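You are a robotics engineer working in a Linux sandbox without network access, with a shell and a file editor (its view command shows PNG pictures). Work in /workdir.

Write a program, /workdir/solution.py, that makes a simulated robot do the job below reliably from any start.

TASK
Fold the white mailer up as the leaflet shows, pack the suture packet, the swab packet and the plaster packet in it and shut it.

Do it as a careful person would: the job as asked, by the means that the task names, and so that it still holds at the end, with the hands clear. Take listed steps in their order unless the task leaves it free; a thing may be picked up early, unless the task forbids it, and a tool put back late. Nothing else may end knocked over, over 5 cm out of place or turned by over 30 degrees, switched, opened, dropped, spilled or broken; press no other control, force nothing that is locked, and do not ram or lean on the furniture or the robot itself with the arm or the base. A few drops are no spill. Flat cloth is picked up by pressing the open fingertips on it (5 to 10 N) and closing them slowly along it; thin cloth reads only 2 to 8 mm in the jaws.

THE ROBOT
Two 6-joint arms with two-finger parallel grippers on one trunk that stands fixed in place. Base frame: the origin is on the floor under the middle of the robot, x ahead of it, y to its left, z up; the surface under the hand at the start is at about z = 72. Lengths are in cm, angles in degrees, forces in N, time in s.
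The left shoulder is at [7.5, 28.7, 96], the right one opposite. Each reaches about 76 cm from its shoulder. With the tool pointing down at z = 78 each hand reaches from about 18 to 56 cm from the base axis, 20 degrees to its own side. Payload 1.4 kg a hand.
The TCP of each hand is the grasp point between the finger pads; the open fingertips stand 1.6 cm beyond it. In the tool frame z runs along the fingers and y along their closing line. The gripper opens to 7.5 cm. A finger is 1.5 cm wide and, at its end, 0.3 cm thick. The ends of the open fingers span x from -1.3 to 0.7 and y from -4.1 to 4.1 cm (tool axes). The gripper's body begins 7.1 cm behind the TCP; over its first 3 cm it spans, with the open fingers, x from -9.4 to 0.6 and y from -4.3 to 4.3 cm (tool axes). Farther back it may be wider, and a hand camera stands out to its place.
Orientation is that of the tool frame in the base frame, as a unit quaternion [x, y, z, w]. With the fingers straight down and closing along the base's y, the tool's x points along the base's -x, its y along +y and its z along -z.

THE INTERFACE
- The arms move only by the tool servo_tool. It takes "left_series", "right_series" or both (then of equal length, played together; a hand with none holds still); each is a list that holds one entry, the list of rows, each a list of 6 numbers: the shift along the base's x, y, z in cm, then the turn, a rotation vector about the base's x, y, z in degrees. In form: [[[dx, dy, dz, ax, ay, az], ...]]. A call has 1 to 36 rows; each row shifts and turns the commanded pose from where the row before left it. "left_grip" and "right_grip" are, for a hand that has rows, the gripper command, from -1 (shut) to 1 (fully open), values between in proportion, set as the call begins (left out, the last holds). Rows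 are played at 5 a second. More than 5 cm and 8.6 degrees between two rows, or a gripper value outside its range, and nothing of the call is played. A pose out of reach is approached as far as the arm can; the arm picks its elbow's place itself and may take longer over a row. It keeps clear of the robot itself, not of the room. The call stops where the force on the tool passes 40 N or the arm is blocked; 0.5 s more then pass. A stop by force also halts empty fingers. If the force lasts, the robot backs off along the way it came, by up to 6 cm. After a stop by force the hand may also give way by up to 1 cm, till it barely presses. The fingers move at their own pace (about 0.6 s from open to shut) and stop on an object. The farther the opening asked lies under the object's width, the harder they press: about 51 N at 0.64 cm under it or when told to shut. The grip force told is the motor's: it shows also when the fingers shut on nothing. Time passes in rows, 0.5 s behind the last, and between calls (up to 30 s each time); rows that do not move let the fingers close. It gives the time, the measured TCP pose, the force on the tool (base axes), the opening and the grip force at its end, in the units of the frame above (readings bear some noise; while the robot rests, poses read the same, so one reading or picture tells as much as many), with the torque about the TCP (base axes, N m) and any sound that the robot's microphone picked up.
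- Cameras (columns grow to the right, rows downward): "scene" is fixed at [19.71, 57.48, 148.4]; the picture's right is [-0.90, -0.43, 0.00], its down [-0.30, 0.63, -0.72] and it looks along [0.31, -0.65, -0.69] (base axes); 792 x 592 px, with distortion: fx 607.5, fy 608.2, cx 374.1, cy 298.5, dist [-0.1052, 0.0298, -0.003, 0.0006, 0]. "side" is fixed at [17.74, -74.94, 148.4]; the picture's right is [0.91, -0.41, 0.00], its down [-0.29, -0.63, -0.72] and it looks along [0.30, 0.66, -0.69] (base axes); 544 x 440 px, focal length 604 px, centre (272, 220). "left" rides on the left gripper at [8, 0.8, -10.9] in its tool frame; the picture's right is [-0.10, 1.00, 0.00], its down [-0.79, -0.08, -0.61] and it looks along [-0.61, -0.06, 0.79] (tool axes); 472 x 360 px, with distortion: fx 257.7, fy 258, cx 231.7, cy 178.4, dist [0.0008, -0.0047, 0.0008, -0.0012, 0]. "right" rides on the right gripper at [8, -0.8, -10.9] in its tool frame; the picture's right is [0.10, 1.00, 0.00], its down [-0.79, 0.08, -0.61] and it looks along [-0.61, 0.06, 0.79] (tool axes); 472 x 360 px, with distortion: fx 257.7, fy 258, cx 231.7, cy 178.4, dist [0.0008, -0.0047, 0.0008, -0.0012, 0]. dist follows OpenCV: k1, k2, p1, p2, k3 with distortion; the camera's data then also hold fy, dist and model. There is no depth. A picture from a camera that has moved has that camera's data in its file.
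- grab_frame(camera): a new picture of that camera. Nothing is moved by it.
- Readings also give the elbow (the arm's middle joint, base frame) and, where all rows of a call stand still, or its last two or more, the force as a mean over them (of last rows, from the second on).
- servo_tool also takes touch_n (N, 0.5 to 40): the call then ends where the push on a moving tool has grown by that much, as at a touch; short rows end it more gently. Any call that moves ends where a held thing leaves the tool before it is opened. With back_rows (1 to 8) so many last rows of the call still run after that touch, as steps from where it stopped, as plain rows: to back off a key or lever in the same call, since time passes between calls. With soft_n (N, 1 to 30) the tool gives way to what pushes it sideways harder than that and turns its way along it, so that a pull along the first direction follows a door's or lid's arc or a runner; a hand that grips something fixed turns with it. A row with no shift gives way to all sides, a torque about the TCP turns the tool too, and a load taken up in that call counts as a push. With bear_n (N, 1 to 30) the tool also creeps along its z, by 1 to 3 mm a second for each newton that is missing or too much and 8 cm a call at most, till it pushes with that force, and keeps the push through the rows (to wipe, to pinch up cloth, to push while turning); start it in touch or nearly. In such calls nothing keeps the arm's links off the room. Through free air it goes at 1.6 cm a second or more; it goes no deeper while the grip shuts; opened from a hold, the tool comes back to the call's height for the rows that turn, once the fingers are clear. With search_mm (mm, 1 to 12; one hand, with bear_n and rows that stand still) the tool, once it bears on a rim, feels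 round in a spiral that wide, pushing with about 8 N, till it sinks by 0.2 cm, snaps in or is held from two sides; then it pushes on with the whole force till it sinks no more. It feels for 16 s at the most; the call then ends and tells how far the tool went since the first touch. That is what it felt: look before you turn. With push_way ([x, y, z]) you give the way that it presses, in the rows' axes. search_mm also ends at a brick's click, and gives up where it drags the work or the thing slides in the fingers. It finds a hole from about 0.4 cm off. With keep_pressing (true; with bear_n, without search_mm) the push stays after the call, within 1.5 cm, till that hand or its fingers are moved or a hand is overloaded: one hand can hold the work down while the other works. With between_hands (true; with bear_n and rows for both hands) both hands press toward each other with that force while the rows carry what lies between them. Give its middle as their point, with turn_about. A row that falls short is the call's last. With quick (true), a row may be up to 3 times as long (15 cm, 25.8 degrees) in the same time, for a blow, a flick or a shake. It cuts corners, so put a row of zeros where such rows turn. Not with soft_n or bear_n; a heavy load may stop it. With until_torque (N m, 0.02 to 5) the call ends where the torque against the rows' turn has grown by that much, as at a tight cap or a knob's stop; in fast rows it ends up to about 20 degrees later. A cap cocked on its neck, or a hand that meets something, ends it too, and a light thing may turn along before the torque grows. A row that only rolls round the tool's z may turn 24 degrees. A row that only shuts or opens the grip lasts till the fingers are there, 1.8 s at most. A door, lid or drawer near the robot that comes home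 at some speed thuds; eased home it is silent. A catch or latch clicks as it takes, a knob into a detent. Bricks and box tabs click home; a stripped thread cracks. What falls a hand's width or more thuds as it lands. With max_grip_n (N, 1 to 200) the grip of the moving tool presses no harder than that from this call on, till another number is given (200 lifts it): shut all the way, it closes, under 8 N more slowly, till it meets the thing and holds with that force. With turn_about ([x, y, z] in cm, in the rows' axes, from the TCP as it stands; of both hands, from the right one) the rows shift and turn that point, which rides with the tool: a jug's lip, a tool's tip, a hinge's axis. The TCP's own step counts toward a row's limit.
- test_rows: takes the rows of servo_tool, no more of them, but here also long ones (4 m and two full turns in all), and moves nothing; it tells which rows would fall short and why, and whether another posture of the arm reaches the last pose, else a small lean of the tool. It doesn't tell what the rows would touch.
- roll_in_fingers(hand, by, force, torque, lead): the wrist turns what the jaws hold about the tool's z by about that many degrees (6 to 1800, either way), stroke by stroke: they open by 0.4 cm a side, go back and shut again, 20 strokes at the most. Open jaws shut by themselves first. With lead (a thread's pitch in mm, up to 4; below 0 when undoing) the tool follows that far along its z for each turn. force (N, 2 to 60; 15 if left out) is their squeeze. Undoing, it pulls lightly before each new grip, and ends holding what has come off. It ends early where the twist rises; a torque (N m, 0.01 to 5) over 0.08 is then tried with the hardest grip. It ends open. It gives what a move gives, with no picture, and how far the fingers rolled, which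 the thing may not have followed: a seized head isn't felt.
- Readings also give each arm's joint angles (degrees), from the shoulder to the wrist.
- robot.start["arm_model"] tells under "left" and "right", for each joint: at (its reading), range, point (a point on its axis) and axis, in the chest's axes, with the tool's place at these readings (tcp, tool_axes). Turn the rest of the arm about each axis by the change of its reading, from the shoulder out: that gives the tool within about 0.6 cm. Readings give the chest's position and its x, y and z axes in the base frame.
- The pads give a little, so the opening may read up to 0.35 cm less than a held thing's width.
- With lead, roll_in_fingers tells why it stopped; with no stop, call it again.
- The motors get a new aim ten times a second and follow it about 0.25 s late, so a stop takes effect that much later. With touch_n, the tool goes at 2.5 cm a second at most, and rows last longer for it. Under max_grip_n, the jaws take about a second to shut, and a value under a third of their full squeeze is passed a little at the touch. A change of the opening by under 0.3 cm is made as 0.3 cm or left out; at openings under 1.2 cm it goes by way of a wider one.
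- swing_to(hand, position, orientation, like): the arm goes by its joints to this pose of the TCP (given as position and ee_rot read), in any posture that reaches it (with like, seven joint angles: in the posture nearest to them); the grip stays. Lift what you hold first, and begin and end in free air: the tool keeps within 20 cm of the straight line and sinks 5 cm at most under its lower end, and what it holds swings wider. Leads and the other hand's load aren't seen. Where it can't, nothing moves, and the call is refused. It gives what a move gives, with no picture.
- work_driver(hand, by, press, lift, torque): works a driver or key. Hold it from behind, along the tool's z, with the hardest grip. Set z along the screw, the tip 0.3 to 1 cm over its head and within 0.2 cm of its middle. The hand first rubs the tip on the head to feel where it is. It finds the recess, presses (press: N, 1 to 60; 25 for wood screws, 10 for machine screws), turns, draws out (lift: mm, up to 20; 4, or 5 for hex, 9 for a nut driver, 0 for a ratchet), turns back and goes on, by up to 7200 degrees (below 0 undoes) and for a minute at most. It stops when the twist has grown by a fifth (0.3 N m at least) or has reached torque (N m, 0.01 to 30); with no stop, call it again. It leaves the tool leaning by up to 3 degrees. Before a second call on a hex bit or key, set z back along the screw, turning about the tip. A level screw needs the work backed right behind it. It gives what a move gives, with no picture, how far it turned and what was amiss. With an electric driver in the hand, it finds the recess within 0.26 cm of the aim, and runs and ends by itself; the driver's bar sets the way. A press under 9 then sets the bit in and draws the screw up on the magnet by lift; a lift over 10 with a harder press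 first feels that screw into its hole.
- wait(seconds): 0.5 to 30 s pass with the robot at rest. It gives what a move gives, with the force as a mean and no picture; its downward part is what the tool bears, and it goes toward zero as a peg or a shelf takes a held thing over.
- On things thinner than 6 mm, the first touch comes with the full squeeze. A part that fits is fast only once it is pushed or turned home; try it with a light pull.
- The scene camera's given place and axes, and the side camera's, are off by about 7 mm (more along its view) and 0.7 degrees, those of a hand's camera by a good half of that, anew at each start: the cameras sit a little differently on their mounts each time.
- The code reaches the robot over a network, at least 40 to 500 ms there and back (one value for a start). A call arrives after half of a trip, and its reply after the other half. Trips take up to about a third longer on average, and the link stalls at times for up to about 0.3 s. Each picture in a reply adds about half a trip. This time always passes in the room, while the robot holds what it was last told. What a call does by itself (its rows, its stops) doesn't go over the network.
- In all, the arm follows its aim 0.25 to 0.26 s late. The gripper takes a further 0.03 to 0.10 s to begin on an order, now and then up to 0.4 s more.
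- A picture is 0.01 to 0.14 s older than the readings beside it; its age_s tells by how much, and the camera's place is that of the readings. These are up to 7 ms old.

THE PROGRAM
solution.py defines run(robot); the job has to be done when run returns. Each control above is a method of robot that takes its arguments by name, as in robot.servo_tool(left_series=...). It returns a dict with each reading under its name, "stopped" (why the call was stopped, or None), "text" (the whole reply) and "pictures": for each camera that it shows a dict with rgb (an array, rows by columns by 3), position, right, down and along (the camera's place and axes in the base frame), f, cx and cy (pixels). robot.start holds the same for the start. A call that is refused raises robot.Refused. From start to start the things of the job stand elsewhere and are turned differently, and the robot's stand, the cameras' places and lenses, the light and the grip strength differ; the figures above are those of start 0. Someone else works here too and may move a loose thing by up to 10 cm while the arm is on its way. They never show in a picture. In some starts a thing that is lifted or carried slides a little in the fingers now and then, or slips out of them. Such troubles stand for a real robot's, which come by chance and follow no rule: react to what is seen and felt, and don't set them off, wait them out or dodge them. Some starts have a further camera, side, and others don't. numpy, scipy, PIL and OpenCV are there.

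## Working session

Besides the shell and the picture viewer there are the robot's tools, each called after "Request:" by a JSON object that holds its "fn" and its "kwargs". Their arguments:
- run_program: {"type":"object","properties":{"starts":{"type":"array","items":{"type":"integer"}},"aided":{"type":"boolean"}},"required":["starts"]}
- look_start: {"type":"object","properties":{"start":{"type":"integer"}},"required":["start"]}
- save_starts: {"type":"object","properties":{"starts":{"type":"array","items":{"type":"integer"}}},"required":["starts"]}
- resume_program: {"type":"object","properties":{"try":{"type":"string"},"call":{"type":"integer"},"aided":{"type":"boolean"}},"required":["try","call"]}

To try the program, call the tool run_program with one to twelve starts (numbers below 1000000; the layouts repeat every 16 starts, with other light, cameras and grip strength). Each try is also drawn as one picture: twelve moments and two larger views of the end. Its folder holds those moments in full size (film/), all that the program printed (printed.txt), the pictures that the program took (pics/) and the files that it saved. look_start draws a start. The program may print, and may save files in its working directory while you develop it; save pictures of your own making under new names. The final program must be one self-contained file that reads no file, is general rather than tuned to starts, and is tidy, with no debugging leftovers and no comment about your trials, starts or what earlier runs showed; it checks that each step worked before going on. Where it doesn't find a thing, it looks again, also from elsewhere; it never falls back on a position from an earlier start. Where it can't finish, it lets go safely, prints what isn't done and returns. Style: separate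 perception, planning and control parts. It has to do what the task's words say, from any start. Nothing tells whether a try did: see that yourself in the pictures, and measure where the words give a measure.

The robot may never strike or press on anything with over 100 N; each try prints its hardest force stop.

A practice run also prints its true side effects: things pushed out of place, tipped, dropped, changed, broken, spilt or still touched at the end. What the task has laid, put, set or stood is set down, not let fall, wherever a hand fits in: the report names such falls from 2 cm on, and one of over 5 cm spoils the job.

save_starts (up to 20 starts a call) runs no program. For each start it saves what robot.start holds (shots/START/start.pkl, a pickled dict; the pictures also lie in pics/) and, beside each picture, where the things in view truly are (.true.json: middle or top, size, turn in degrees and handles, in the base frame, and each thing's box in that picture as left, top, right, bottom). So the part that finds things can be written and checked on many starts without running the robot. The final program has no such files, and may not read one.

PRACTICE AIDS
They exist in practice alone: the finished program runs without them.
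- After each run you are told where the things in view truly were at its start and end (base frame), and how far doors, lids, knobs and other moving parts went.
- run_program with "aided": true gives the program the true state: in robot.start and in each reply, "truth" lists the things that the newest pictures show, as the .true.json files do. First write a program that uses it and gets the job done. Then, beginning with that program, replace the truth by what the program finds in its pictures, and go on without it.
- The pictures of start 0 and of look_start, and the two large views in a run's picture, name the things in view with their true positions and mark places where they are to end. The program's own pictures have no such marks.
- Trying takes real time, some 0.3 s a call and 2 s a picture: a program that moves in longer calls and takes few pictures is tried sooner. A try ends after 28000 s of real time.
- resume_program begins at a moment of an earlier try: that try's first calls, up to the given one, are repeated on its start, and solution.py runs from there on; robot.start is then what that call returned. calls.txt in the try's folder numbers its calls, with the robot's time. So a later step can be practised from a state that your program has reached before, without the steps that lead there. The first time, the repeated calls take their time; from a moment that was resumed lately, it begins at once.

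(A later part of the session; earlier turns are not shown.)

```bash
cd /workdir && cat src/00_head.py src/10_model.py src/20_arm.py
```

```text
"""Folds the white mailer up, packs the three packets in it and shuts it.

Lengths are in cm, angles in degrees, forces in N. The mailer's own frame has its origin on the
table under the middle of its floor, u toward the lid, v to the left of that and z up.
"""
from dataclasses import dataclass, field, replace

import cv2
import numpy as np
from scipy.ndimage import map_coordinates
from scipy.spatial.transform import Rotation

TABLE_Z = 72.0
LEFT, RIGHT = 1, -1
SIDE_NAME = {LEFT: "left", RIGHT: "right"}


class Trouble(Exception):
    """A step did not go as planned."""


# ======================================================================================
# Geometry
# ======================================================================================

def unit(vector):
    vector = np.asarray(vector, float)
    return vector / np.linalg.norm(vector, axis=-1, keepdims=True)


def cross_matrix(a):
    return np.array([[0, -a[2], a[1]], [a[2], 0, -a[0]], [-a[1], a[0], 0]])


def rotation(rotvec):
    """Matrix of a rotation vector in degrees."""
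    return cv2.Rodrigues(np.radians(np.asarray(rotvec, float)))[0]


def rotvec_of(matrix):
    return np.degrees(Rotation.from_matrix(matrix).as_rotvec())


def about_z(angle):
    return rotation([0, 0, angle])


def cosd(angle):
    return np.cos(np.radians(angle))


def sind(angle):
    return np.sin(np.radians(angle))


def wrapped(angle, period=360):
    return (angle + period / 2) % period - period / 2


def steps(first, last, most):
    """Evenly spaced values from first to last, no more than `most` apart."""
    return np.linspace(first, last, int(np.ceil(abs(last - first) / most)) + 1)


# ======================================================================================
# The mailer: panels joined by creases
# ======================================================================================

CARD = 0.3
HALF_DEPTH, HALF_WIDTH, HEIGHT = 5.4, 9.32, 6.32
LID_DEPTH = 10.48


@dataclass
class Panel:
    parent: str
    crease: tuple       # a point (u, v) of the crease that joins it to its parent, on the flat blank
    axis: tuple         # direction (u, v) about which it folds up
    outline: list       # convex outline on the flat blank


def rectangle(u0, u1, v0, v1):
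    return [(u0, v0), (u1, v0), (u1, v1), (u0, v1)]


def part(side, name):
    return f"{SIDE_NAME[side]} {name}"


def make_panels():
    tuck = [(22.2, 7.9), (25.9, 7.85), (26.9, 7.55), (27.6, 6.85), (27.9, 5.85)]
    ear = [(5.85, 9.0), (5.85, 13.7), (6.2, 14.1), (9.95, 14.1), (11.35, 11.7), (11.4, 9.0)]
    wing = [(11.9, 8.25), (12.6, 10.3), (14.2, 12.3), (16.4, 13.75), (19.6, 13.75), (21.45, 8.25)]
    panels = {
        "floor": Panel("", (0, 0), (0, 0), rectangle(-5.4, 5.4, -9.32, 9.32)),
        "front wall": Panel("floor", (-5.4, 0), (0, 1), rectangle(-11.7, -5.4, -9.1, 9.1)),
        "back wall": Panel("floor", (5.4, 0), (0, -1), rectangle(5.4, 11.72, -9.1, 9.1)),
        "lid": Panel("back wall", (11.72, 0), (0, -1), rectangle(11.72, 22.2, -8.35, 8.35)),
        "tuck flap": Panel("lid", (22.2, 0), (0, -1), [(u, -v) for u, v in tuck] + tuck[::-1]),
    }
    for side in (LEFT, RIGHT):
        for name, parent, crease, outline in (
                ("front ear", "front wall", 9.0, [(-u, v) for u, v in ear]),
                ("back ear", "back wall", 9.0, ear),
                ("outer wall", "floor", 9.32, rectangle(-5.52, 5.52, 9.32, 15.64)),
                ("wall top", part(side, "outer wall"), 15.64, rectangle(-5.15, 5.15, 15.64, 16.3)),
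                ("inner wall", part(side, "wall top"), 16.3,
                 [(-5.15, 16.3), (5.15, 16.3), (4.85, 22.5), (-4.85, 22.5)]),
                ("lid wing", "lid", 8.25, wing)):
            panels[part(side, name)] = Panel(parent, (0, side * crease), (side, 0),
                                             [(u, side * v) for u, v in outline])
    for panel in panels.values():
        outline = np.array(panel.outline, float)
        turns_left = cv2.contourArea(np.float32(outline), oriented=True) > 0
        panel.outline = outline if turns_left else outline[::-1]
    return panels


PANELS = make_panels()
CREASES = [name for name in PANELS if name != "floor"]


@dataclass
class Mailer:
    """Where the mailer lies and how far each crease is folded."""
    x: float
    y: float
    yaw: float
    folds: dict = field(default_factory=lambda: dict.fromkeys(CREASES, 0.0))

    @property
    def origin(self):
        return np.array([self.x, self.y, TABLE_Z])

    def with_folds(self, folds):
        return replace(self, folds={**self.folds, **folds})

    def panel_frames(self):
        """For each panel, the turn and shift that take it from the flat blank to where it is."""
        frames = {"floor": (about_z(self.yaw), self.origin)}
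        for name in CREASES:
            panel = PANELS[name]
            turn = rotation(np.array([*panel.axis, 0]) * self.folds[name])
            pivot = np.array([*panel.crease, CARD / 2])
            parent_turn, parent_shift = frames[panel.parent]
            frames[name] = parent_turn @ turn, parent_turn @ (pivot - turn @ pivot) + parent_shift
        return frames


# ======================================================================================
# The arms: kinematics, and how the true pose differs from the one that is read
# ======================================================================================

JOINTS = [0, 1, 3, 4, 5, 6]                                     # of the seven that are listed
STIFFNESS = np.array([70, 60, 70, 20, 15, 12.0])                # N m per rad
FRICTION_LAG = np.array([0.35, 1.16, 0.85, 0.77, 0.68, 0.7])    # reading behind the command
BACKLASH = np.array([0.17, 0.08, 0.03, 0.04, 0.11, 0.09])       # link behind the reading
SAG = np.array([0, 0.02, 0, 0.3, 1.3, 0.4])                     # reading off the command, deg per N m
FLEX = np.array([0, 0.04, -0.03, 0.5, 1.15, 0])                 # link off the reading, deg per N m
# Spread of what calibration finds: joint zeros, camera mount (shift, turn), arm foot (shift, turn).
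CALIBRATION_SPREAD = np.repeat([0.8, 2.5, 0.3, 0.35, 1.0, 0.8], 3)


class Arm:
    def __init__(self, start, side):
        model = start["arm_model"][SIDE_NAME[side]]
        chest, axes = np.array(start["chest position"]), np.array(start["chest axes"])
        self.home = np.array(model["at"])[JOINTS]
        self.limits = np.array(model["range"])[JOINTS].T
        self.points = np.array(model["point"])[JOINTS] @ axes + chest
        self.axes = unit(np.array(model["axis"])[JOINTS] @ axes)
        self.tcp = np.array(model["tcp"]) @ axes + chest
        self.tool = Rotation.from_matrix((np.array(model["tool_axes"]) @ axes).T).as_matrix()
        self.errors = np.zeros(len(CALIBRATION_SPREAD))

    def chain(self, q):
        """TCP, tool axes, and a point and the direction of each joint's axis."""
        turn, shift, points, axes = np.eye(3), np.zeros(3), [], []
        for point, axis, angle in zip(self.points, self.axes, q - self.home):
            points.append(turn @ point + shift)
            axes.append(turn @ axis)
            turn = turn @ rotation(axis * angle)
            shift = points[-1] - turn @ point
        return turn @ self.tcp + shift, turn @ self.tool, np.array(points), np.array(axes)

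    def pose(self, q):
        return self.chain(q)[:2]

    def solve(self, position, turn, q):
        """Joint angles near q for a pose of the TCP; None if it is out of reach."""
        for _ in range(40):
            tcp, tool, points, axes = self.chain(q)
            error = np.r_[position - tcp, 15 * np.radians(rotvec_of(turn @ tool.T))]
            if np.linalg.norm(error) < 0.01:
                return q
            jacobian = np.vstack([np.cross(axes, tcp - points).T, 15 * axes.T])
            step = np.degrees(jacobian.T @ np.linalg.solve(jacobian @ jacobian.T + 0.3 * np.eye(6), error))
            q = np.clip(q + step * min(1, 25 / np.abs(step).max()), *self.limits)
        return None

    def torques(self, q, point, force):
        """What each joint bears when a force acts on the hand at a point."""
        _, _, points, axes = self.chain(q)
        return np.cross(axes, point - points) @ force / 100

    def weight_torques(self, q):
        tcp, tool, points, axes = self.chain(q)
        masses = ((1, 1.0, (points[1] + points[2]) / 2), (2, 1.1, (points[2] + points[3]) / 2),
                  (3, 0.5, 0.8 * points[3] + 0.2 * tcp), (5, 0.8, tcp + tool @ [-3, 0, -12]))
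        return sum(np.cross(axes, middle - points)[:, 2] * (np.arange(6) <= link) * -0.0981 * mass
                   for link, mass, middle in masses)

    def joint_errors(self, q, moving):
        return self.errors[:6] + FLEX * self.weight_torques(q) - BACKLASH * moving

    def true_pose(self, q, moving):
        """Where the TCP truly is at these readings; `moving` tells each joint's last direction."""
        tcp, tool = self.pose(q + self.joint_errors(q, moving))
        foot, tilt = self.points[0], rotation(self.errors[15:])
        return foot + self.errors[12:15] + tilt @ (tcp - foot), tilt @ tool

    def readings_for(self, position, turn, q):
        """Readings near q at which the TCP truly has this pose, backlash aside."""
        foot, tilt = self.points[0], rotation(self.errors[15:])
        errors = self.joint_errors(q, 0)
        found = self.solve(foot + tilt.T @ (position - foot - self.errors[12:15]), tilt.T @ turn, q + errors)
        return None if found is None else found - errors

    def true_camera(self, view):
        """Place and axes (rows) of the hand's camera when it took this view."""
        tcp, tool = view.read_pose
        true_tcp, true_tool = self.true_pose(view.joints, view.moving)
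        offset = tool.T @ (view.read_position - tcp) + self.errors[6:9]
        return true_tcp + true_tool @ offset, view.read_axes @ tool @ (true_tool @ rotation(self.errors[9:12])).T

    def calibrate(self, sightings):
        """Fits the arm's errors to (view, found camera place, found axes, covariance) of several views."""
        for _ in range(4):
            normal, right = np.diag(CALIBRATION_SPREAD ** -2), -self.errors / CALIBRATION_SPREAD ** 2
            misfits = []
            for view, position, axes, covariance in sightings:
                expected, expected_axes = self.true_camera(view)
                misfit = np.r_[position - expected, rotvec_of(axes.T @ expected_axes)]
                _, tool, points, joint_axes = self.chain(view.joints)
                by_joints = np.vstack([np.radians(np.cross(joint_axes, expected - points).T), joint_axes.T])
                by_foot = np.eye(6)
                by_foot[:3, 3:] = -np.radians(cross_matrix(expected - points[0]))
                jacobian = np.hstack([by_joints, np.kron(np.eye(2), tool), by_foot])
                weight = np.linalg.inv(covariance + 0.1 ** 2 * by_joints @ by_joints.T + 0.03 ** 2 * np.eye(6))
                misfits.append(np.sqrt(misfit @ weight @ misfit / 6))
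                if self.errors.any():
                    weight = weight / (1 + (misfits[-1] / 3) ** 2)
                normal += jacobian.T @ weight @ jacobian
                right += jacobian.T @ weight @ misfit
            self.errors = self.errors + np.linalg.solve(normal, right)
        return np.array(misfits)
```

```bash
cd /workdir && cat src/40_plan.py src/50_ctl.py
```

```text
# ======================================================================================
# Planning: waypoints in the mailer's frame
# ======================================================================================

OPEN = 7.5
TIP = np.array([-0.3, 0, 1.6])      # the end of the shut fingers in the tool frame
SLOW, STEADY, FAST = 0.4, 1.0, 3.0  # cm a row


@dataclass
class Waypoint:
    side: int
    point: np.ndarray
    turn: np.ndarray
    push: np.ndarray    # the force that the hand is to exert there
    at: np.ndarray      # the point of the hand that is meant, in the tool frame
    pace: float


def posture(camera, pitch=0.0, roll=0.0):
    """Tool axes of a hand that points down, with its camera toward the azimuth `camera`.

    It leans toward its camera by `pitch`, and toward the azimuth camera + 90 by `roll`.
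    """
    return about_z(camera) @ rotation([-roll, 0, 0]) @ rotation([0, pitch, 0]) @ np.diag([1.0, -1, -1])


def fingertip(which, opening):
    """The end of one finger's pad: +1 is the one toward which a positive roll leans."""
    return TIP + [0, -which * opening / 2, 0]


class Place:
    """Makes waypoints for one hand in the mailer's frame, mirrored so that v runs to the hand's side."""

    def __init__(self, mailer, side):
        self.side, self.origin = side, mailer.origin
        self.mirror = np.diag([1.0, side, 1.0])
        self.axes = about_z(mailer.yaw) @ self.mirror

    def __call__(self, point, turn, pace=STEADY, push=(0, 0, 0), at=TIP):
        return Waypoint(self.side, self.origin + self.axes @ point, self.axes @ turn @ self.mirror,
                        self.axes @ push, self.mirror @ at, pace)

    def local(self, point):
        return self.axes.T @ (point - self.origin)


def parked(side):
    return Place(Mailer(0, 0, 0), side)((30, 33, 24), posture(170), FAST)


# ======================================================================================
# Control
# ======================================================================================

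class Hand:
    """Turns waypoints into rows, feeding friction, sag and the wanted push forward."""

    def __init__(self, start, side):
        self.side, self.name = side, SIDE_NAME[side]
        self.arm = Arm(start, side)
        self.read(start)
        self.forget_plan()

    def read(self, reply):
        self.joints = np.array(reply[f"{self.name}_joint angles"])[JOINTS]
        self.read_pose = (np.array(reply[f"{self.name}_position"]),
                          Rotation.from_quat(reply[f"{self.name}_ee_rot"]).as_matrix())
        self.opening = reply[f"{self.name}_opening"]
        self.force = np.array(reply[f"{self.name}_wrist_force"])

    def forget_plan(self):
        """Starts afresh from the readings."""
        self.planned, self.moving, self.push = self.joints, np.zeros(6), np.zeros(3)
        self.command = self.read_pose

    def pose(self):
        return self.arm.true_pose(self.joints, self.moving)

    def point(self, at=TIP):
        tcp, turn = self.pose()
        return tcp + turn @ at

    def rows_to_joints(self, q, at=TIP, push=np.zeros(3)):
        self.moving = np.clip(self.moving + 4 * (q - self.planned) / FRICTION_LAG, -1, 1)
        self.planned, self.push = q, push
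        tcp, tool = self.arm.pose(q)
        aim = (q + (FRICTION_LAG + BACKLASH) * self.moving - SAG * self.arm.weight_torques(q)
               + np.degrees(self.arm.torques(q, tcp + tool @ at, push) / STIFFNESS))
        position, turn = self.arm.pose(np.clip(aim, self.arm.limits[0] + 0.5, self.arm.limits[1] - 0.5))
        row = np.r_[position - self.command[0], rotvec_of(turn @ self.command[1].T)]
        self.command = position, turn
        count = int(max(np.linalg.norm(row[:3]) / 4.9, np.linalg.norm(row[3:]) / 8.5)) + 1
        return [row / count] * count

    def rows_through(self, waypoints):
        rows = []
        for goal in waypoints:
            tcp, turn = self.arm.true_pose(self.planned, 0)
            point, push = tcp + turn @ goal.at, self.push
            twist = rotvec_of(goal.turn @ turn.T)
            count = int(max(np.linalg.norm(goal.point - point) / goal.pace,
                            np.linalg.norm(twist) / min(7.5, 4 * goal.pace),
                            np.linalg.norm(goal.push - push) / 4)) + 1
            for share in np.arange(1, count + 1) / count:
                now = rotation(twist * share) @ turn
                q = self.arm.readings_for(point + share * (goal.point - point) - now @ goal.at, now, self.planned)
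                if q is None:
                    raise Trouble(f"the {self.name} hand can't reach {np.round(goal.point)}")
                rows += self.rows_to_joints(q, goal.at, push + share * (goal.push - push))
        return rows

    def rows_by_joints(self, goal):
        """Rows to a waypoint along a straight line in the joints' angles."""
        first = self.planned
        last = self.arm.readings_for(goal.point - goal.turn @ goal.at, goal.turn, first)
        if last is None:
            raise Trouble(f"the {self.name} hand can't reach {np.round(goal.point)}")
        count = int((np.abs(last - first) / [4, 4, 5, 6, 6, 8]).max()) + 1
        return [row for share in np.arange(1, count + 1) / count
                for row in self.rows_to_joints(first + share * (last - first))]

    def trim(self, gain=0.6):
        """In free air: makes up for the distance between the planned pose and the one read."""
        wanted, wanted_turn = self.arm.pose(self.planned + BACKLASH * self.moving)
        position, turn = self.arm.pose(self.joints)
        self.command = (self.command[0] + gain * (position - wanted),
                        rotation(gain * rotvec_of(turn @ wanted_turn.T)) @ self.command[1])


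class Crew:
    """The two hands and the cameras."""

    def __init__(self, robot):
        self.robot = robot
        self.hands = {side: Hand(robot.start, side) for side in (LEFT, RIGHT)}
        self.sounds = []

    def take(self, reply):
        for hand in self.hands.values():
            hand.read(reply)
        self.sounds += [value for key, value in reply.items() if "sound" in key and value]
        if reply["stopped"] or any("out of reach" in key for key in reply):
            for hand in self.hands.values():
                hand.forget_plan()
            raise Trouble(reply["stopped"] or "a hand fell short of its pose")

    def play(self, rows, openings=None, rest=1, **options):
        """Plays rows ({side: rows}) together, with the grippers set to `openings` ({side: cm})."""
        openings = openings or {}
        rows = {side: rows.get(side, []) for side in {*rows, *openings}}
        length = max(map(len, rows.values())) + rest
        for first in range(0, length, 36):
            call = dict(options)
            for side, own in rows.items():
                padded = own + [np.zeros(6)] * (length - len(own))
                call[f"{SIDE_NAME[side]}_series"] = [np.array(padded[first:first + 36]).tolist()]
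            for side, opening in openings.items():
                call[f"{SIDE_NAME[side]}_grip"] = float(np.clip(2 * opening / OPEN - 1, -1, 1))
            self.take(self.robot.servo_tool(**call))

    def follow(self, *waypoints, openings=None, **options):
        """Leads each hand through its own waypoints, both at once."""
        sides = {goal.side for goal in waypoints}
        self.play({side: self.hands[side].rows_through([goal for goal in waypoints if goal.side == side])
                   for side in sides}, openings, **options)

    def approach(self, *waypoints, **options):
        """Follows waypoints through free air and trims what is left over at the last."""
        self.follow(*waypoints, **options)
        for side in {goal.side for goal in waypoints}:
            self.hands[side].trim()

    def swing(self, *waypoints, openings=None):
        """Takes each hand through its waypoints by the joints, in free air."""
        rows = {}
        for goal in waypoints:
            rows.setdefault(goal.side, []).extend(self.hands[goal.side].rows_by_joints(goal))
        self.play(rows, openings, rest=2)
        for side in rows:
            self.hands[side].trim(0.4)

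    def grip(self, side, opening, force=200, rest=4):
        self.play({}, {side: opening}, rest=rest, max_grip_n=force)
        return self.hands[side].opening

    def wait(self, seconds):
        self.take(self.robot.wait(seconds=seconds))

    def look(self, camera):
        """A view from a fixed camera (by name) or from a hand's (by side)."""
        name = SIDE_NAME.get(camera, camera)
        view = View(self.robot.grab_frame(camera=name)["pictures"][name])
        if camera in self.hands:
            hand = self.hands[camera]
            view.read_pose, view.joints, view.moving = hand.read_pose, hand.joints, hand.moving
            view.position, view.axes = hand.arm.true_camera(view)
        return view
```

```bash
cd /workdir && cat dev/tape.py dev/flatfit.py dev/dry.py dev/geo.py dev/mos.py
```

```text
"""Records every call; on a resumed try, replays the recorded replies first (dev/resume.txt: '<run dir> <call>')."""
import pickle, cv2, numpy as np, os, sys
def pack(r):
    r=dict(r); r['pictures']={c:dict(p,rgb=cv2.imencode('.png',np.ascontiguousarray(p['rgb']))[1]) for c,p in r.get('pictures',{}).items()}; return r
def unpack(r):
    r=dict(r); r['pictures']={c:dict(p,rgb=cv2.imdecode(p['rgb'],1)) for c,p in r['pictures'].items()}; return r
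def load(run):
    out=[]
    with open(f'/workdir/runs/{run}/tape.pkl','rb') as f:
        while True:
            try: out.append(pickle.load(f))
            except EOFError: return out
class Quiet:
    def write(s,t): pass
    def flush(s): pass
class Tape:
    def __init__(s,robot):
        s.robot=robot; s.Refused=robot.Refused; s.old=[]; s.n=0; s.f=open('tape.pkl','wb'); s.out=sys.stdout
        if robot.start.get('t',1)>0:
            run,n=open('/workdir/dev/resume.txt').read().split(); s.old=load(run)[:int(n)+1]; s.start=unpack(s.old[0][2]); sys.stdout=Quiet()
        else: s.start=robot.start
        pickle.dump(('start',{},pack(s.start)),s.f); s.warned=False
    def __getattr__(s,name):
        def call(**a):
            s.n+=1
            if s.n<len(s.old):
                n0,a0,r=s.old[s.n]
                same=n0==name and a0.keys()==a.keys() and all(np.shape(a0[k])==np.shape(a[k]) and (np.allclose(a0[k],a[k],atol=.02) if not isinstance(a[k],str) else a0[k]==a[k]) for k in a)
                if not same and not s.warned: s.out.write(f'TAPE DIFFERS at call {s.n}\n'); s.warned=True
                if s.n==len(s.old)-1: sys.stdout=s.out
                pickle.dump((n0,a0,r),s.f); return unpack(r)
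            r=getattr(s.robot,name)(**a); pickle.dump((name,a,pack(r)),s.f); s.f.flush(); return r
        return call
from kin import *
import cv2
from scipy.optimize import least_squares
from scipy.ndimage import map_coordinates
HALF=[(-10.6,0),(-10.75,0.55),(-11.15,0.95),(-11.7,1.1),(-11.7,9.1),(-11.4,9.1),(-11.35,11.7),(-9.95,14.1),(-6.2,14.1),(-5.85,13.7),None,
 (-5.5,14.1),(-5.5,15.7),(-5.15,15.7),(-4.85,22.5),(-3.8,22.5),None,(-1.9,22.5),(1.9,22.5),None,(3.8,22.5),(4.85,22.5),(5.15,15.7),(5.5,15.7),(5.5,14.1),None,
 (5.85,13.7),(6.2,14.1),(9.95,14.1),(11.35,11.7),(11.4,9.6),None,(12.0,8.9),(12.6,10.3),(14.2,12.3),(16.4,13.8),(19.6,13.8),(21.4,8.35),(22.2,8.35),(22.2,7.9),(25.9,7.85),(26.9,7.55),(27.6,6.85),(27.9,5.85),(27.9,0)]
def samples(half=HALF,step=0.4):
    P=[];N=[];I=[]
    for i,(a,b) in enumerate(zip(half[:-1],half[1:])):
        if a is None or b is None: continue
        a=np.array(a);b=np.array(b);L=np.linalg.norm(b-a)
        if L<0.55: continue
        d=(b-a)/L;n=np.array([-d[1],d[0]]); k=max(1,int((L-0.3)/step))
        for t in (np.arange(k)+.5)/k*(L-.3)+.15:
            for sg in (1,-1): P.append((a+d*t)*[1,sg]);N.append(n*[1,sg]);I.append((i,t/L))
    return np.c_[P,np.zeros(len(P))],np.c_[N,np.zeros(len(P))],np.array(I)
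def camera(pic,x):
    M=np.array([pic['right'],pic['down'],pic['along']]); return M@rv(x[3:]).T,np.array(pic['position'])+x[:3]
def fit(pic,c,yaw,x0=None,half=HALF,spans=(30,20,12,6,4,3)):
    g=cv2.GaussianBlur(pic['rgb'].astype(np.float32).mean(2),(0,0),0.6)
    P,N,I=samples(half); P=P@Rz(yaw).T+[c[0],c[1],72.3];N=N@Rz(yaw).T
    x=np.zeros(6) if x0 is None else x0
    dark=cv2.dilate((cv2.GaussianBlur(g,(0,0),2.5)<75).astype(np.uint8),np.ones((7,7)))
    for span in spans:
        M,cc=camera(pic,x); p=project(pic,P,M,cc)
        T=np.cross(N,[0,0,1]); t=project(pic,P+.05*T,M,cc)-p; n=np.c_[t[:,1],-t[:,0]]; n/=np.linalg.norm(n,axis=1)[:,None]
        n*=np.sign(((project(pic,P+.05*N,M,cc)-p)*n).sum(1))[:,None]
        ok=((P-cc)@M[2]>2)&(p[:,0]>3)&(p[:,1]>3)&(p[:,0]<g.shape[1]-4)&(p[:,1]<g.shape[0]-4)
        s=np.arange(-span,span+.01,.25); Q=p[:,None]+s[None,:,None]*n[:,None]
        prof=map_coordinates(g,[Q[...,1],Q[...,0]],order=1,mode='nearest')
        d=np.zeros_like(prof); d[:,3:-3]=prof[:,:-6]-prof[:,6:]
        d[:,3:-3]*=prof[:,:-6]>120
        d[map_coordinates(dark,[Q[...,1],Q[...,0]],order=0,mode='nearest')>0]=0
        k=(d*np.exp(-.5*(s/span)**2)).argmax(1); ok&=d[np.arange(len(k)),k]>14
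        tgt=p+s[k,None]*n
        def res(x):
            M,cc=camera(pic,x); return np.r_[((project(pic,P[ok],M,cc)-tgt[ok])*n[ok]).sum(1),x[:3]*.5,x[3:]*.15]
        x=least_squares(res,x,loss='cauchy',f_scale=span/5).x
    r=res(x)[:-6]
    sc=np.abs(((project(pic,P+.05*N,*camera(pic,x))-project(pic,P,*camera(pic,x)))*n).sum(1))/.05
    return x,dict(P=P[ok],tgt=tgt[ok],n=n[ok],r=r,I=I[ok],cm=-r/sc[ok],w=sc[ok],p=project(pic,P[ok],*camera(pic,x)))
"""Dry run of solution.py on a kinematic stand-in (replays the tape first when resume.txt is used: python3 dry.py resume | python3 dry.py <start>)."""
import sys,os,pickle,importlib.util
sys.path.insert(0,'/workdir/dev'); os.makedirs('/tmp/dry',exist_ok=True); os.chdir('/tmp/dry')
from geo import *
import tape
class Fake:
    class Refused(Exception): pass
    def __init__(s,arg):
        if arg=='resume':
            run,n=open('/workdir/dev/resume.txt').read().split(); T=tape.load(run)[:int(n)+1]
            s.start=[tape.unpack(t[2]) for t in T if 'left_position' in t[2]][-1]
        else: s.start=pickle.load(open(f'/workdir/shots/{arg}/start.pkl','rb'))
        s.last={k:v for k,v in s.start.items() if k not in('pictures','truth')}; s.last['pictures']={}; s.last['stopped']=None; s.n=0
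        s.cmd={h:[np.array(s.last[h+'_position']),Rot.from_quat(s.last[h+'_ee_rot']).as_matrix()] for h in('left','right')}
        s.q={h:np.array(s.last[h+'_joint angles'])[J] for h in s.cmd}; s.op={h:s.last[h+'_opening'] for h in s.cmd}
    def servo_tool(s,**a):
        n=max(len(a[k][0]) for k in a if k.endswith('series')); worst=[(9,),(9,)]; s.n+=1
        for h in s.cmd:
            if h+'_grip' in a: s.op[h]=(a[h+'_grip']+1)*3.75
        for i in range(n):
            for h in s.cmd:
                if h+'_series' in a:
                    r=np.array(a[h+'_series'][0][i]); s.cmd[h]=[s.cmd[h][0]+r[:3],rv(r[3:])@s.cmd[h][1]]
                    s.q[h],e=KIN[h].ik(*s.cmd[h],s.q[h])
                    if e>.3: print('DRY out of reach',h,s.q[h])
            if i%3==0 or i==n-1:
                A={h:arm_parts(KIN[h],h,s.q[h],s.op[h]) for h in s.cmd}
                worst[0]=min(worst[0],nearest(A['left'],A['right'],2),key=lambda x:x[0])
                for h in A: worst[1]=min(worst[1],nearest({k:v for k,v in A[h].items() if k!='upper'},{'beam':BEAM},2),key=lambda x:x[0])
        for w in worst:
            if w[0]<1.2: print('DRY guard',w)
        for h in s.cmd:
            p,R=KIN[h].fk(s.q[h]); s.last.update({h+'_position':list(p),h+'_ee_rot':list(Rot.from_matrix(R).as_quat()),h+'_joint angles':list(np.insert(s.q[h],2,0)),h+'_opening':s.op[h]})
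        s.last['t']+=n*.2+.7
        return dict(s.last)
    def wait(s,seconds): return dict(s.last)
    def grab_frame(s,camera): return {'pictures':{camera:dict(rgb=np.zeros((9,9,3),np.uint8),dry=True)}}
spec=importlib.util.spec_from_file_location('sol','/workdir/solution.py'); m=importlib.util.module_from_spec(spec); spec.loader.exec_module(m)
m.run(Fake(sys.argv[1]))
from kin import *
import cv2
from scipy.spatial import ConvexHull
def boxv(x,y,z): return np.array([[a,b,c] for a in x for b in y for c in z],float)
def cyl(a,b,r,n=12):
    a=np.array(a,float);b=np.array(b,float);d=unit(b-a);u=unit(np.cross(d,[.3,.5,.8]));v=np.cross(d,u)
    ring=np.array([r*(u*np.cos(t)+v*np.sin(t)) for t in np.arange(n)*2*np.pi/n]); return np.vstack([a+ring,b+ring])
def finger(sg,op):
    lev=[(1.6,-.85,.25,.24),(0,-2.2,.3,.6),(-2.7,-4.5,.45,1.5),(-5.2,-9.2,.6,2.35),(-7.1,-9.4,.6,2.35)]
    out=[]
    for a,b in zip(lev[:-1],lev[1:]):
        out.append(np.vstack([boxv(l[1:3],[sg*op/2,sg*(op/2+l[3])],[l[0]]) for l in (a,b)]))
    return out
def hand_parts(side,op):
    cy=.8 if side=='left' else -.8
    P={}
    for sg,n in((1,'fa'),(-1,'fb')):
        for i,v in enumerate(finger(sg,op)): P[f'{n}{i}']=v
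    P['plate']=boxv([-9.4,.6],[-4.3,4.3],[-7.1,-8.6])
    P['motor']=cyl([-4.4,0,-8.6],[-4.4,0,-19.2],2.9)
    P['crank']=boxv([-9.2,-7],[-1.8,1.8],[-8.6,-12.3])
    P['bar']=boxv([-2,8.5],[cy-.6,cy+.6],[-11.5,-12.7])
    a=np.array([-.61,0,.79]);d=np.array([-.79,0,-.61])
    P['cam']=np.array([[8,cy,-10.9]+a*i+d*j+np.array([0,k,0]) for i in(0,-2.4) for j in(-1.3,1.3) for k in(-1.3,1.3)])
    return P
def arm_parts(kin,side,q,op):
    p,R,P,A=kin.chain(q); out={k:v@R.T+p for k,v in hand_parts(side,op).items()}
    y=A[3]; zt=np.cross(A[4],y); zt*=np.sign(zt@R[:,2]); x=np.cross(y,zt); x*=np.sign(x@(P[4]-P[3]))
    j5=P[3]+7.4*zt
    out['j5']=cyl(j5+x*3.2,j5+x*9.2,2.9)
    out['l4']=np.array([P[3]+x*i+y*j+zt*k for i,k in((0,-2),(7.5,1),(7.5,5),(0,2.5)) for j in(-3,3)])
    out['j4']=cyl(P[3]-3.3*y,P[3]+3.3*y,3.0)
    f=unit(P[3]-P[2]); n=np.cross(f,y); n*=np.sign(n[2]+1e-6) 
    ff=unit(24.5*f-6*n); nn=unit(6*f+24.5*n)
    out['fore']=cyl(P[2]+6*nn,P[3],3.0); out['elbow']=np.vstack([cyl(P[2]-4.5*y,P[2]+4.5*y,3.5),cyl(P[2]+6*nn+2*ff-4.5*y,P[2]+6*nn+2*ff+4.5*y,3)])
    out['upper']=cyl(P[1],P[2],3.0)
    return out
BEAM=boxv([-7,16],[-43,43],[79.5,87])
def draw(pic,parts,im=None,wire=False,M=None,c=None):
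    "parts: list of (verts,colour)"
    im=pic['rgb'][:,:,::-1].copy() if im is None else im
    c0=np.array(pic['position']) if c is None else c
    if wire:
        for v,col in parts:
            if ((v-c0)@np.array(pic['along'])).min()<1: continue
            cv2.polylines(im,[cv2.convexHull(np.int32(project(pic,v,M,c)*16))],True,col,1,16,4)
        return im
    H,W=im.shape[:2]; Z=np.zeros((H,W),np.float32); pic=dict(pic,dist=np.zeros(5))
    for v,col in parts:
        d=(v-c0)@np.array(pic['along'])
        if d.min()<1: continue
        px=project(pic,v); h=ConvexHull(v,qhull_options='QJ')
        for t,eq in zip(h.simplices,h.equations):
            if eq[:3]@c0+eq[3]<0: continue
            a=px[t]; x0,y0=np.maximum(np.floor(a.min(0)).astype(int),0); x1,y1=np.minimum(np.ceil(a.max(0)).astype(int)+1,[W,H])
            A=np.c_[a,np.ones(3)]
            if x1<=x0 or y1<=y0 or abs(np.linalg.det(A))<.5: continue
            m=np.zeros((y1-y0,x1-x0),np.uint8); cv2.fillConvexPoly(m,np.int32((a-[x0,y0])*16),1,8,4)
            k=np.linalg.solve(A,1/d[t]); z=np.clip(k[0]*np.arange(x0,x1)[None]+k[1]*np.arange(y0,y1)[:,None]+k[2],(1/d[t]).min(),(1/d[t]).max())
            m=(m>0)&(z>Z[y0:y1,x0:x1]); Z[y0:y1,x0:x1][m]=z[m]
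            im[y0:y1,x0:x1][m]=np.array(col)*(.62+.38*eq[:3]@unit([-.35,.45,.82]))
    return im
def vcam(pos,at,f=700,W=520,H=400):
    a=unit(np.array(at,float)-pos); r=unit(np.cross(a,[0,0,1])); return dict(position=np.array(pos,float),along=a,right=r,down=np.cross(a,r),f=f,cx=W/2,cy=H/2,rgb=np.full((H,W,3),90,np.uint8))
from scipy.optimize import nnls
def dist(a,b):
    c=a.mean(0); W=1e3
    A=np.zeros((5,len(a)+len(b))); A[:3,:len(a)]=(a-c).T; A[:3,len(a):]=-(b-c).T; A[3,:len(a)]=W; A[4,len(a):]=W
    x,_=nnls(A,np.array([0,0,0,W,W]),maxiter=500); return np.linalg.norm(A[:3]@x)
def nearest(PA,PB,cut=8):
    best=(cut,None,None)
    sa={k:(v.mean(0),np.linalg.norm(v-v.mean(0),axis=1).max()) for k,v in PA.items()}
    sb={k:(v.mean(0),np.linalg.norm(v-v.mean(0),axis=1).max()) for k,v in PB.items()}
    pairs=sorted((np.linalg.norm(sa[i][0]-sb[j][0])-sa[i][1]-sb[j][1],i,j) for i in PA for j in PB)
    for lb,i,j in pairs:
        if lb>=best[0]: break
        d=dist(PA[i],PB[j])
        if d<best[0]: best=(d,i,j)
    return best
# ---- mailer: flat polygons (u,v), parent, hinge point, hinge axis
def rect(u0,u1,v0,v1): return [(u0,v0),(u1,v0),(u1,v1),(u0,v1)]
PAN={'base':(None,None,None,rect(-5.4,5.4,-9.32,9.32)),
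 'front':('base',(-5.4,0),(0,1),rect(-11.7,-5.4,-9.1,9.1)),
 'back':('base',(5.4,0),(0,-1),rect(5.4,11.72,-9.1,9.1)),
 'lid':('back',(11.72,0),(0,-1),rect(11.72,22.2,-8.35,8.35)),
 'tuck':('lid',(22.2,0),(0,-1),[(22.2,-7.9),(25.9,-7.85),(27.3,-7.25),(27.9,-5.85),(27.9,5.85),(27.3,7.25),(25.9,7.85),(22.2,7.9)])}
for S_,g in(('L',1),('R',-1)):
    m=lambda pts:[(u,g*v) for u,v in pts]
    PAN[S_+'fe']=('front',(0,g*9.0),(g,0),m([(-5.85,9),(-5.85,13.7),(-6.2,14.1),(-9.95,14.1),(-11.38,11.65),(-11.45,9)]))
    PAN[S_+'be']=('back',(0,g*9.0),(g,0),m([(5.85,9),(5.85,13.7),(6.2,14.1),(9.95,14.1),(11.33,11.65),(11.4,9)]))
    PAN[S_+'out']=('base',(0,g*9.32),(g,0),m(rect(-5.52,5.52,9.32,15.64)))
    PAN[S_+'top']=(S_+'out',(0,g*15.64),(g,0),m(rect(-5.15,5.15,15.64,16.3)))
    PAN[S_+'in']=(S_+'top',(0,g*16.3),(g,0),m([(-5.15,16.3),(5.15,16.3),(4.85,22.5),(-4.85,22.5)]))
    PAN[S_+'wing']=('lid',(0,g*8.25),(g,0),m([(11.9,8.25),(12.6,10.3),(14.2,12.25),(16.4,13.73),(19.6,13.73),(21.45,8.25)]))
def frames(ang):
    F={}
    for n,(par,pt,ax,poly) in PAN.items():
        if par is None: F[n]=(np.eye(3),np.zeros(3)); continue
        R=rod(np.array([*ax,0.]),np.radians(ang.get(n,ang.get(n[1:],0) if n[0] in 'LR' else 0))); c=np.array([*pt,.15]); Rp,tp=F[par]
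        F[n]=(Rp@R,Rp@(c-R@c)+tp)
    return F
def panels(ang,frame=(np.zeros(3),0)):
    F=frames(ang); out={}
    for n,(_,_,_,poly) in PAN.items():
        v=np.array([[u,w,z] for u,w in poly for z in(0,.3)]); out[n]=(v@F[n][0].T+F[n][1])@Rz(frame[1]).T+frame[0]
    return out
import pickle
_st=pickle.load(open('/workdir/shots/10/start.pkl','rb')); KIN={h:Kin(_st,h) for h in('left','right')}
def solve(h,tip,R,q0=None):
    best=None
    for q in ([q0] if q0 is not None else [])+[[25,20,100,30,90,0],[0,20,110,10,40,-60],[40,20,110,10,130,60]]:
        r=KIN[h].ik(np.asarray(tip)-1.6*R[:,2],R,q)
        if best is None or r[1]<best[1]: best=r
        if r[1]<.02: break
    return best
def check(frame,ang,hands,view=None,quiet=False):
    "hands: {side:(tip in box frame,R in box frame,opening)}"
    B=panels(ang,frame); A={}; txt=''
    for h,(t,R,op) in hands.items():
        q,e=solve(h,frame[0]+Rz(frame[1])@np.array(t,float),Rz(frame[1])@R); A[h]=arm_parts(KIN[h],h,q,op)
        body={k:v for k,v in A[h].items() if k!='upper'}
        bm=nearest(body,{'b':BEAM}); low=min((v[:,2].min()-72,k) for k,v in body.items() if k[:2] not in('fa','fb'))
        hit=[(n,nearest(body,{n:v},1.0)) for n,v in B.items()]
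        txt+=f"{h[0]}: q={np.round(q).astype(int)} {'IKFAIL%.1f'%e if e>.05 else ''} beam {bm[0]:.1f}{bm[1] or ''} low {low[0]:.1f}{low[1]} "+' '.join(f"{n}:{d[1]}={d[0]:.1f}" for n,d in hit if d[1])+' | '
    if len(A)==2: d=nearest(A['left'],A['right']); txt+=f"arms {d[0]:.1f} {d[1]} {d[2]}"
    if not quiet: print(txt)
    if view is not None:
        cols={'left':(200,140,110),'right':(110,180,110)}
        parts=[(v,(250,250,250) if n[1:] not in('fe','be','wing') else (170,220,255)) for n,v in B.items()]+[(v,cols[h]) for h in A for k,v in A[h].items() if k not in('upper','elbow')]
        return draw(vcam(frame[0]+view,frame[0]+[0,0,8]),parts)
import sys,cv2,numpy as np,os
def mosaic(files,out,cols=3,w=520):
    ims=[]
    for f in files:
        im=cv2.imread(f) if isinstance(f,str) else f
        im=cv2.resize(im,(w,int(w*0.76)),interpolation=cv2.INTER_CUBIC if im.shape[1]<w else cv2.INTER_AREA)
        if isinstance(f,str): cv2.putText(im,os.path.basename(f)[:-4],(4,16),0,0.5,(0,0,255),1)
        ims.append(im)
    while len(ims)%cols: ims.append(ims[0]*0)
    cv2.imwrite(out,np.vstack([np.hstack(ims[i:i+cols]) for i in range(0,len(ims),cols)]))
if __name__=='__main__':
    mosaic(sys.argv[3:],'/workdir/tmp/m.png',int(sys.argv[1]),int(sys.argv[2]))
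```

View /workdir/start0/pics/000_scene.png

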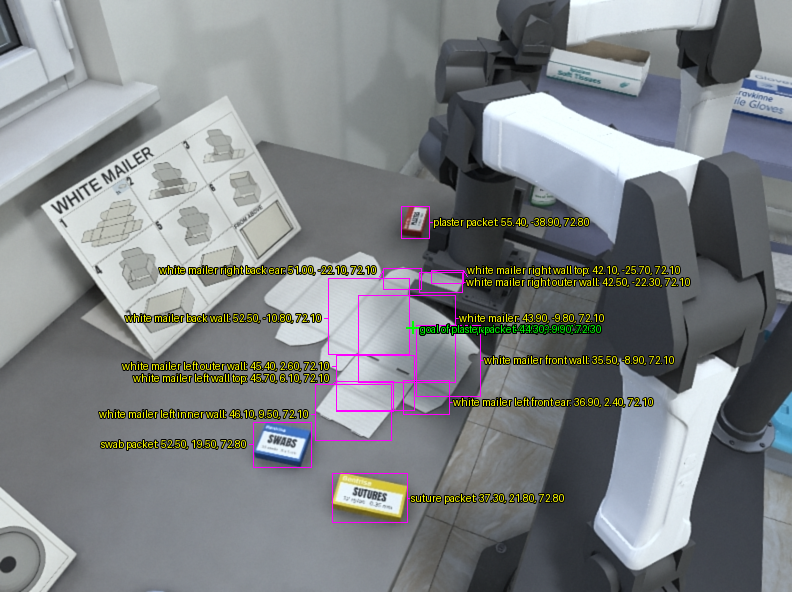

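```bash
cd /workdir && cat solution.py && cat dev/lib.py && ls shots/3 shots/3/pics runs/019_start3 && cat shots/3/pics/*scene.true.json | head -c 3000
```

```text
import sys; sys.path.insert(0,'/workdir/dev')
from lib import *
np.set_printoptions(precision=2,suppress=True,linewidth=200)
def run(robot):
    b=Bot(robot); b.frame=b.box(); h='right'
    ang=lambda: b.fresh.get('white mailer right inner wall',{}).get('now')
    try:
        R0=lean(0,0,0); Rt=lambda a: rv([-a,0,0])@R0
        b.path(right=((-2,-17,12),R0),v=3,w=7); b.trim(h); b.path(right=((-2,-18,8),R0)); b.calib(h)
        b.point(h,(-.3,3.75,1.6)); b.path(right=((0,-15.5,2.5),Rt(-3))); b.calib(h); b.trim(h,.5)
        b.path(right=((0,-15.5,1.0),Rt(-3)));b.trim(h,.5)
        b.path(right=[((0,-15.5,.3),Rt(-3)),((0,-15.5,.3),Rt(-4),(0,0,-12))],v=.4)
        b.grip(h,0,7,8); b.st(h,'shut')
        b.point(h,(-.3,b.last['right_opening']/2,1.6)); p=b.des[h]['p']
        b.path(right=[(p,Rt(50),(0,0,-12))],w=3); a=ang()
        b.grip(h,7.5,200); print(a,'->',ang())
    except SystemExit: pass
import numpy as np, pickle, sys
from kin import *
from tape import Tape
S=('left','right')
def short(n): return n.replace('white mailer ','').replace('right ','R').replace('left ','L').replace(' wall','W').replace(' ','_')
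class Bot:
    def __init__(s,robot):
        robot=Tape(robot); s.r=robot; s.last=robot.start; s.log=[]; s.n=0
        st=pickle.load(open('/workdir/shots/10/start.pkl','rb'))
        s.kin={h:Kin(st,h) for h in S}
        if 'left_position' not in s.last: s.last=robot.wait(seconds=0.5)
        s.cmd={h:s.pose(h) for h in S}
        s.truth={}; s.wp={h:np.array([0,0,1.6]) for h in S}; s.note(s.last)
    def note(s,r,tag=''):
        for t in r.get('truth',[]) or []: s.truth[t['name']]=t
        s.fresh={t['name']:t for t in r.get('truth',[]) or []}
        s.log.append(dict(r,tag=tag,cmd=dict(s.cmd),read={k:v for k,v in s.last.items() if k not in('pictures','truth','text')}))
    def save(s): pass
    def pose(s,h): return np.array(s.last[h+'_position']),Rot.from_quat(s.last[h+'_ee_rot']).as_matrix()
    def q(s,h): return np.array(s.last[h+'_joint angles'])[J]
    def angles(s):
        m=s.fresh.get('white mailer',{})
        return ' '.join(f"{short(n)}={t['now']:.0f}" for n,t in sorted(s.fresh.items()) if 'now' in t and abs(t['now'])>0.6)+f" box {m.get('centre')} {m.get('yaw')} t{m.get('tilt')}"
    def rows(s,h,way,v=1.5,w=7):
        p,R=s.cmd[h]; out=[]
        for p1,R1 in way:
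            p1=np.array(p1,float); R1=R if R1 is None else R1
            d=p1-p; a=rotvec(R1@R.T)
            n=int(max(1,np.ceil(np.linalg.norm(d)/v-1e-6),np.ceil(np.linalg.norm(a)/w-1e-6)))
            out+=[np.r_[d/n,a/n]]*n; p,R=p1,R1
        return out,(p,R)
    def go(s,v=1.5,w=7,grip={},hold=0,tag='',kw={},**ways):
        rows={};end={}
        for h,way in ways.items():
            if isinstance(way,tuple): way=[way]
            rows[h],end[h]=s.rows(h,way,v,w)
        for h in grip:
            if h not in rows: rows[h]=[np.zeros(6)]; end[h]=s.cmd[h]
        n=max(map(len,rows.values()))+hold
        for h in rows: rows[h]+= [np.zeros(6)]*(n-len(rows[h]))
        for i in range(0,n,36):
            a={h+'_series':[[list(map(float,x)) for x in rows[h][i:i+36]]] for h in rows}
            if i==0: a.update({h+'_grip':float(g) for h,g in grip.items()})
            s.last=s.r.servo_tool(**a,**kw)
            for k,val in s.last.items():
                if 'out of reach' in k: print('  REACH',tag,k[:5],val); raise SystemExit
            if s.last['stopped']:
                print('  STOP',tag,s.last['stopped'][:150]); 
                for h in rows: end[h]=s.pose(h)
                break
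        s.cmd.update(end); s.note(s.last,tag); return s.last
    def wait(s,t,tag=''):
        s.last=s.r.wait(seconds=t); s.note(s.last,tag)
    def snap(s,cam,tag=''):
        r=s.r.grab_frame(camera=cam); s.note(r,tag); return r['pictures'][cam]
    def show(s,h,tag=''):
        p,R=s.pose(h); c,C=s.cmd[h]
        print(f"{tag} t={s.last['t']} {h[0]} p={np.round(p,2)} p-cmd={np.round(p-c,2)} rot={np.round(rotvec(R@C.T),1)} F={s.last[h+'_wrist_force']} q={s.q(h)}")
    # --- development helpers that use the truth
    def box(s):
        m=s.truth['white mailer']; return np.array(m['centre'][:2]+[72.]),m['yaw']+90
    def B(s,u,v,z=0):
        c,y=s.frame; return c+Rz(y)@np.array([u,v,z],float)
    def calib(s,h):
        import flatfit
        pic=s.snap(h,'cal')
        if pic.get('dry'): return
        x,o=flatfit.fit(pic,s.frame[0],s.frame[1])
        p,R=s.pose(h); tip=p+1.6*R[:,2]; cc=np.array(pic['position'])+x[:3]
        s.err=getattr(s,'err',{}); s.err[h]=(cc+rv(x[3:])@(tip-pic['position'])-tip,rv(x[3:]))
        print('calib',h,len(o['r']),s.err[h][0],x[3:])
    def T(s,h,tip,R):
        d,E=getattr(s,'err',{}).get(h,(np.zeros(3),np.eye(3))); Rr=E.T@R
        return np.asarray(tip)-d-1.6*Rr[:,2]-R@(s.wp[h]-[0,0,1.6]),Rr
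    def tipbox(s,h):
        d,E=getattr(s,'err',{}).get(h,(np.zeros(3),np.eye(3))); p,R=s.pose(h)
        return Rz(s.frame[1]).T@(p+1.6*R[:,2]+d+E@R@(s.wp[h]-[0,0,1.6])-s.frame[0])
    def settle(s,h,goal,n=3,tol=.12):
        for k in range(n):
            p,R=s.pose(h); d=goal[0]-p; a=rotvec(goal[1]@R.T)
            if np.linalg.norm(d)<tol: break
            s.go(**{h:(s.cmd[h][0]+d,rv(a*.7)@s.cmd[h][1])},hold=1)
    def rel(s,h,d): return s.cmd[h][0]+Rz(s.frame[1])@np.array(d,float),s.cmd[h][1]
    def st(s,h,tag=''): print(f"#{s.r.n} {tag} {h[0]} tip={s.tipbox(h)} F={s.last[h+'_wrist_force']} op={s.last[h+'_opening']}/{s.last[h+'_grasp_force']} {s.angles()} {s.last.get('sound','')}")
    KP=np.array([70,60,70,20,15,12.]); LAG=np.array([.45,1.1,.8,.8,.72,.65])
    def path(s,v=1.0,w=5,grip={},hold=1,tag='',kw={},**ways):
        "ways: list of (tip in box frame,R in box frame or None,force that the tip exerts or None[,rows])"
        if not hasattr(s,'des'): s.des={}
        out={}
        for h,way in ways.items():
            if isinstance(way,tuple): way=[way]
            k=s.kin[h]
            if h not in s.des:
                d,E=getattr(s,'err',{}).get(h,(np.zeros(3),np.eye(3)))
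                s.des[h]=dict(p=s.tipbox(h),R=Rz(s.frame[1]).T@E@s.pose(h)[1],F=np.zeros(3),q=s.q(h),o=k.ik(*s.cmd[h],s.q(h))[0]-s.q(h),bias=np.zeros(6))
            D=s.des[h]; out[h]=[]
            for wp in way:
                wp=list(wp)+[None]*3
                p1=np.array(wp[0],float); R1=D['R'] if wp[1] is None else wp[1]; F1=np.zeros(3) if wp[2] is None else np.array(wp[2],float)
                a=rotvec(R1@D['R'].T); n=wp[3] or int(max(1,np.ceil(np.linalg.norm(p1-D['p'])/v),np.ceil(np.linalg.norm(a)/w),np.ceil(np.linalg.norm(F1-D['F'])/3)))
                for t in np.arange(1,n+1)/n:
                    p,R=s.T(h,s.B(*(D['p']+t*(p1-D['p']))),Rz(s.frame[1])@rv(a*t)@D['R']); F=Rz(s.frame[1])@(D['F']+t*(F1-D['F']))
                    q,e=k.ik(p,R,D['q'])
                    if e>.3: print('  IK',h,tag,round(e,1),q); raise SystemExit
                    D['o']=np.clip(D['o']+4*(q-D['q']),-s.LAG,s.LAG); D['q']=q
                    tau=k.jac(q).T@np.r_[F/100,np.cross(R@s.wp[h]/100,F)]
                    out[h].append(k.fk(q+D['o']+D['bias']+np.degrees(tau/s.KP)))
                D.update(p=p1,R=R1,F=F1)
        return s.go(v=4.9,w=8.5,grip=grip,hold=hold,tag=tag,kw=kw,**out)
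    def trim(s,h,g=.8):
        D=s.des[h]; D['bias']=D['bias']+g*(D['q']-s.q(h))
    def point(s,h,pt):
        pt=np.array(pt,float)
        if h in getattr(s,'des',{}): s.des[h]['p']=s.des[h]['p']+s.des[h]['R']@(pt-s.wp[h])
        s.wp[h]=pt
    def grip(s,h,op,n=None,hold=3):
        s.go(grip={h:np.clip(op/3.75-1,-1,1)},hold=hold,kw={} if n is None else {'max_grip_n':n})
runs/019_start3:
calls.txt
film
film.png
pics
printed.txt
solution.py
tape.pkl

shots/3:
pics
start.pkl

shots/3/pics:
000_left.json
000_left.png
000_left.true.json
000_right.json
000_right.png
000_right.true.json
000_scene.json
000_scene.png
000_scene.true.json
000_side.json
000_side.png
000_side.true.json
{"time_s": 0.0, "things": [{"name": "white mailer", "centre": [35.3, 5.6, 72.1], "size": [18.6, 10.8, 0.3], "yaw": -92.0, "tilt": 0, "foot_top_z": [72.0, 72.3], "box": [375, 296, 442, 381]}, {"name": "suture packet", "centre": [37.5, 37.2, 72.8], "size": [9.5, 4.8, 1.6], "yaw": 17.0, "tilt": 0, "foot_top_z": [72.0, 73.6], "box": [345, 466, 402, 504]}, {"name": "white mailer inside", "top": [35.7, 5.6, 72.3], "size": [14.2, 8.1], "yaw": -92.0}, {"name": "swab packet", "centre": [58.9, 28.5, 72.8], "size": [7.0, 5.4, 1.6], "yaw": -123.0, "tilt": 0, "foot_top_z": [72.0, 73.6], "box": [243, 397, 292, 445]}, {"name": "plaster packet", "centre": [42.7, -40.2, 72.8], "size": [8.5, 4.2, 1.6], "yaw": -45.0, "tilt": 0, "foot_top_z": [72.0, 73.6], "box": [388, 167, 421, 195]}, {"name": "suture hank", "centre": [33.8, 58.1, 75.7], "size": [0.5, 0.5, 6.2], "yaw": -90.0, "tilt": 2, "foot_top_z": [72.6, 78.8]}, {"name": "suture hank", "centre": [33.8, 55.1, 75.7], "size": [0.5, 0.5, 6.2], "yaw": -90.0, "tilt": 2, "foot_top_z": [72.6, 78.8]}, {"name": "suture hank", "centre": [33.8, 61.1, 75.7], "size": [0.5, 0.5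, 6.2], "yaw": -90.0, "tilt": 2, "foot_top_z": [72.6, 78.8]}, {"name": "suture hank", "centre": [33.8, 52.1, 75.7], "size": [0.5, 0.5, 6.2], "yaw": -90.0, "tilt": 2, "foot_top_z": [72.6, 78.8]}, {"name": "suture hank", "centre": [33.8, 49.1, 75.7], "size": [0.5, 0.5, 6.2], "yaw": -90.0, "tilt": 2, "foot_top_z": [72.6, 78.8]}, {"name": "suture hank", "centre": [33.8, 46.1, 75.7], "size": [0.5, 0.5, 6.2], "yaw": -90.0, "tilt": 2, "foot_top_z": [72.6, 78.8]}, {"name": "hank block", "centre": [33.8, 53.5, 73.4], "size": [19.0, 4.5, 2.8], "yaw": -90.0, "tilt": 0, "foot_top_z": [72.0, 74.8], "box": [372, 617, 380, 623]}, {"name": "white mailer right front ear", "centre": [26.6, -5.5, 72.1], "handles": [[26.9, -7.3, 72.1]], "moves": "turns", "axis": [-1.0, 0.03, 0.0], "pivot": [26.4, -3.1, 72.1], "now": -0.0, "shut_open": [90.0, 0.0], "box": [443, 287, 470, 309]}, {"name": "domed lid", "centre": [48.3, 55.0, 75.5], "size": [11.0, 11.0, 7.0], "yaw": -90.0, "tilt": 0, "foot_top_z": [72.0, 79.0], "box": [252, 545, 323, 620]}, {"name": "white mailer right outer wall", "centre": [34.9, -6.9, 72.1], "moves": "turns", "axis": [-1.0, 0.03, 0.0], "pivot": [35.0, -3.7, 72.1], "now": -0.0, "shut_open": [90.0, 0.0], "box": [392, 274, 446, 304]}, {"name": "white mailer right wall top", "centre": [34.8, -10.4, 72.1], "moves": "turns", "axis": [-1.0, 0.03, 0.0], "pivot": [34.8, -10.0, 72.1], "now": 0.0, "shut_open": [90.0, 0.0], "box": [398, 272, 445, 280]}]}
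```

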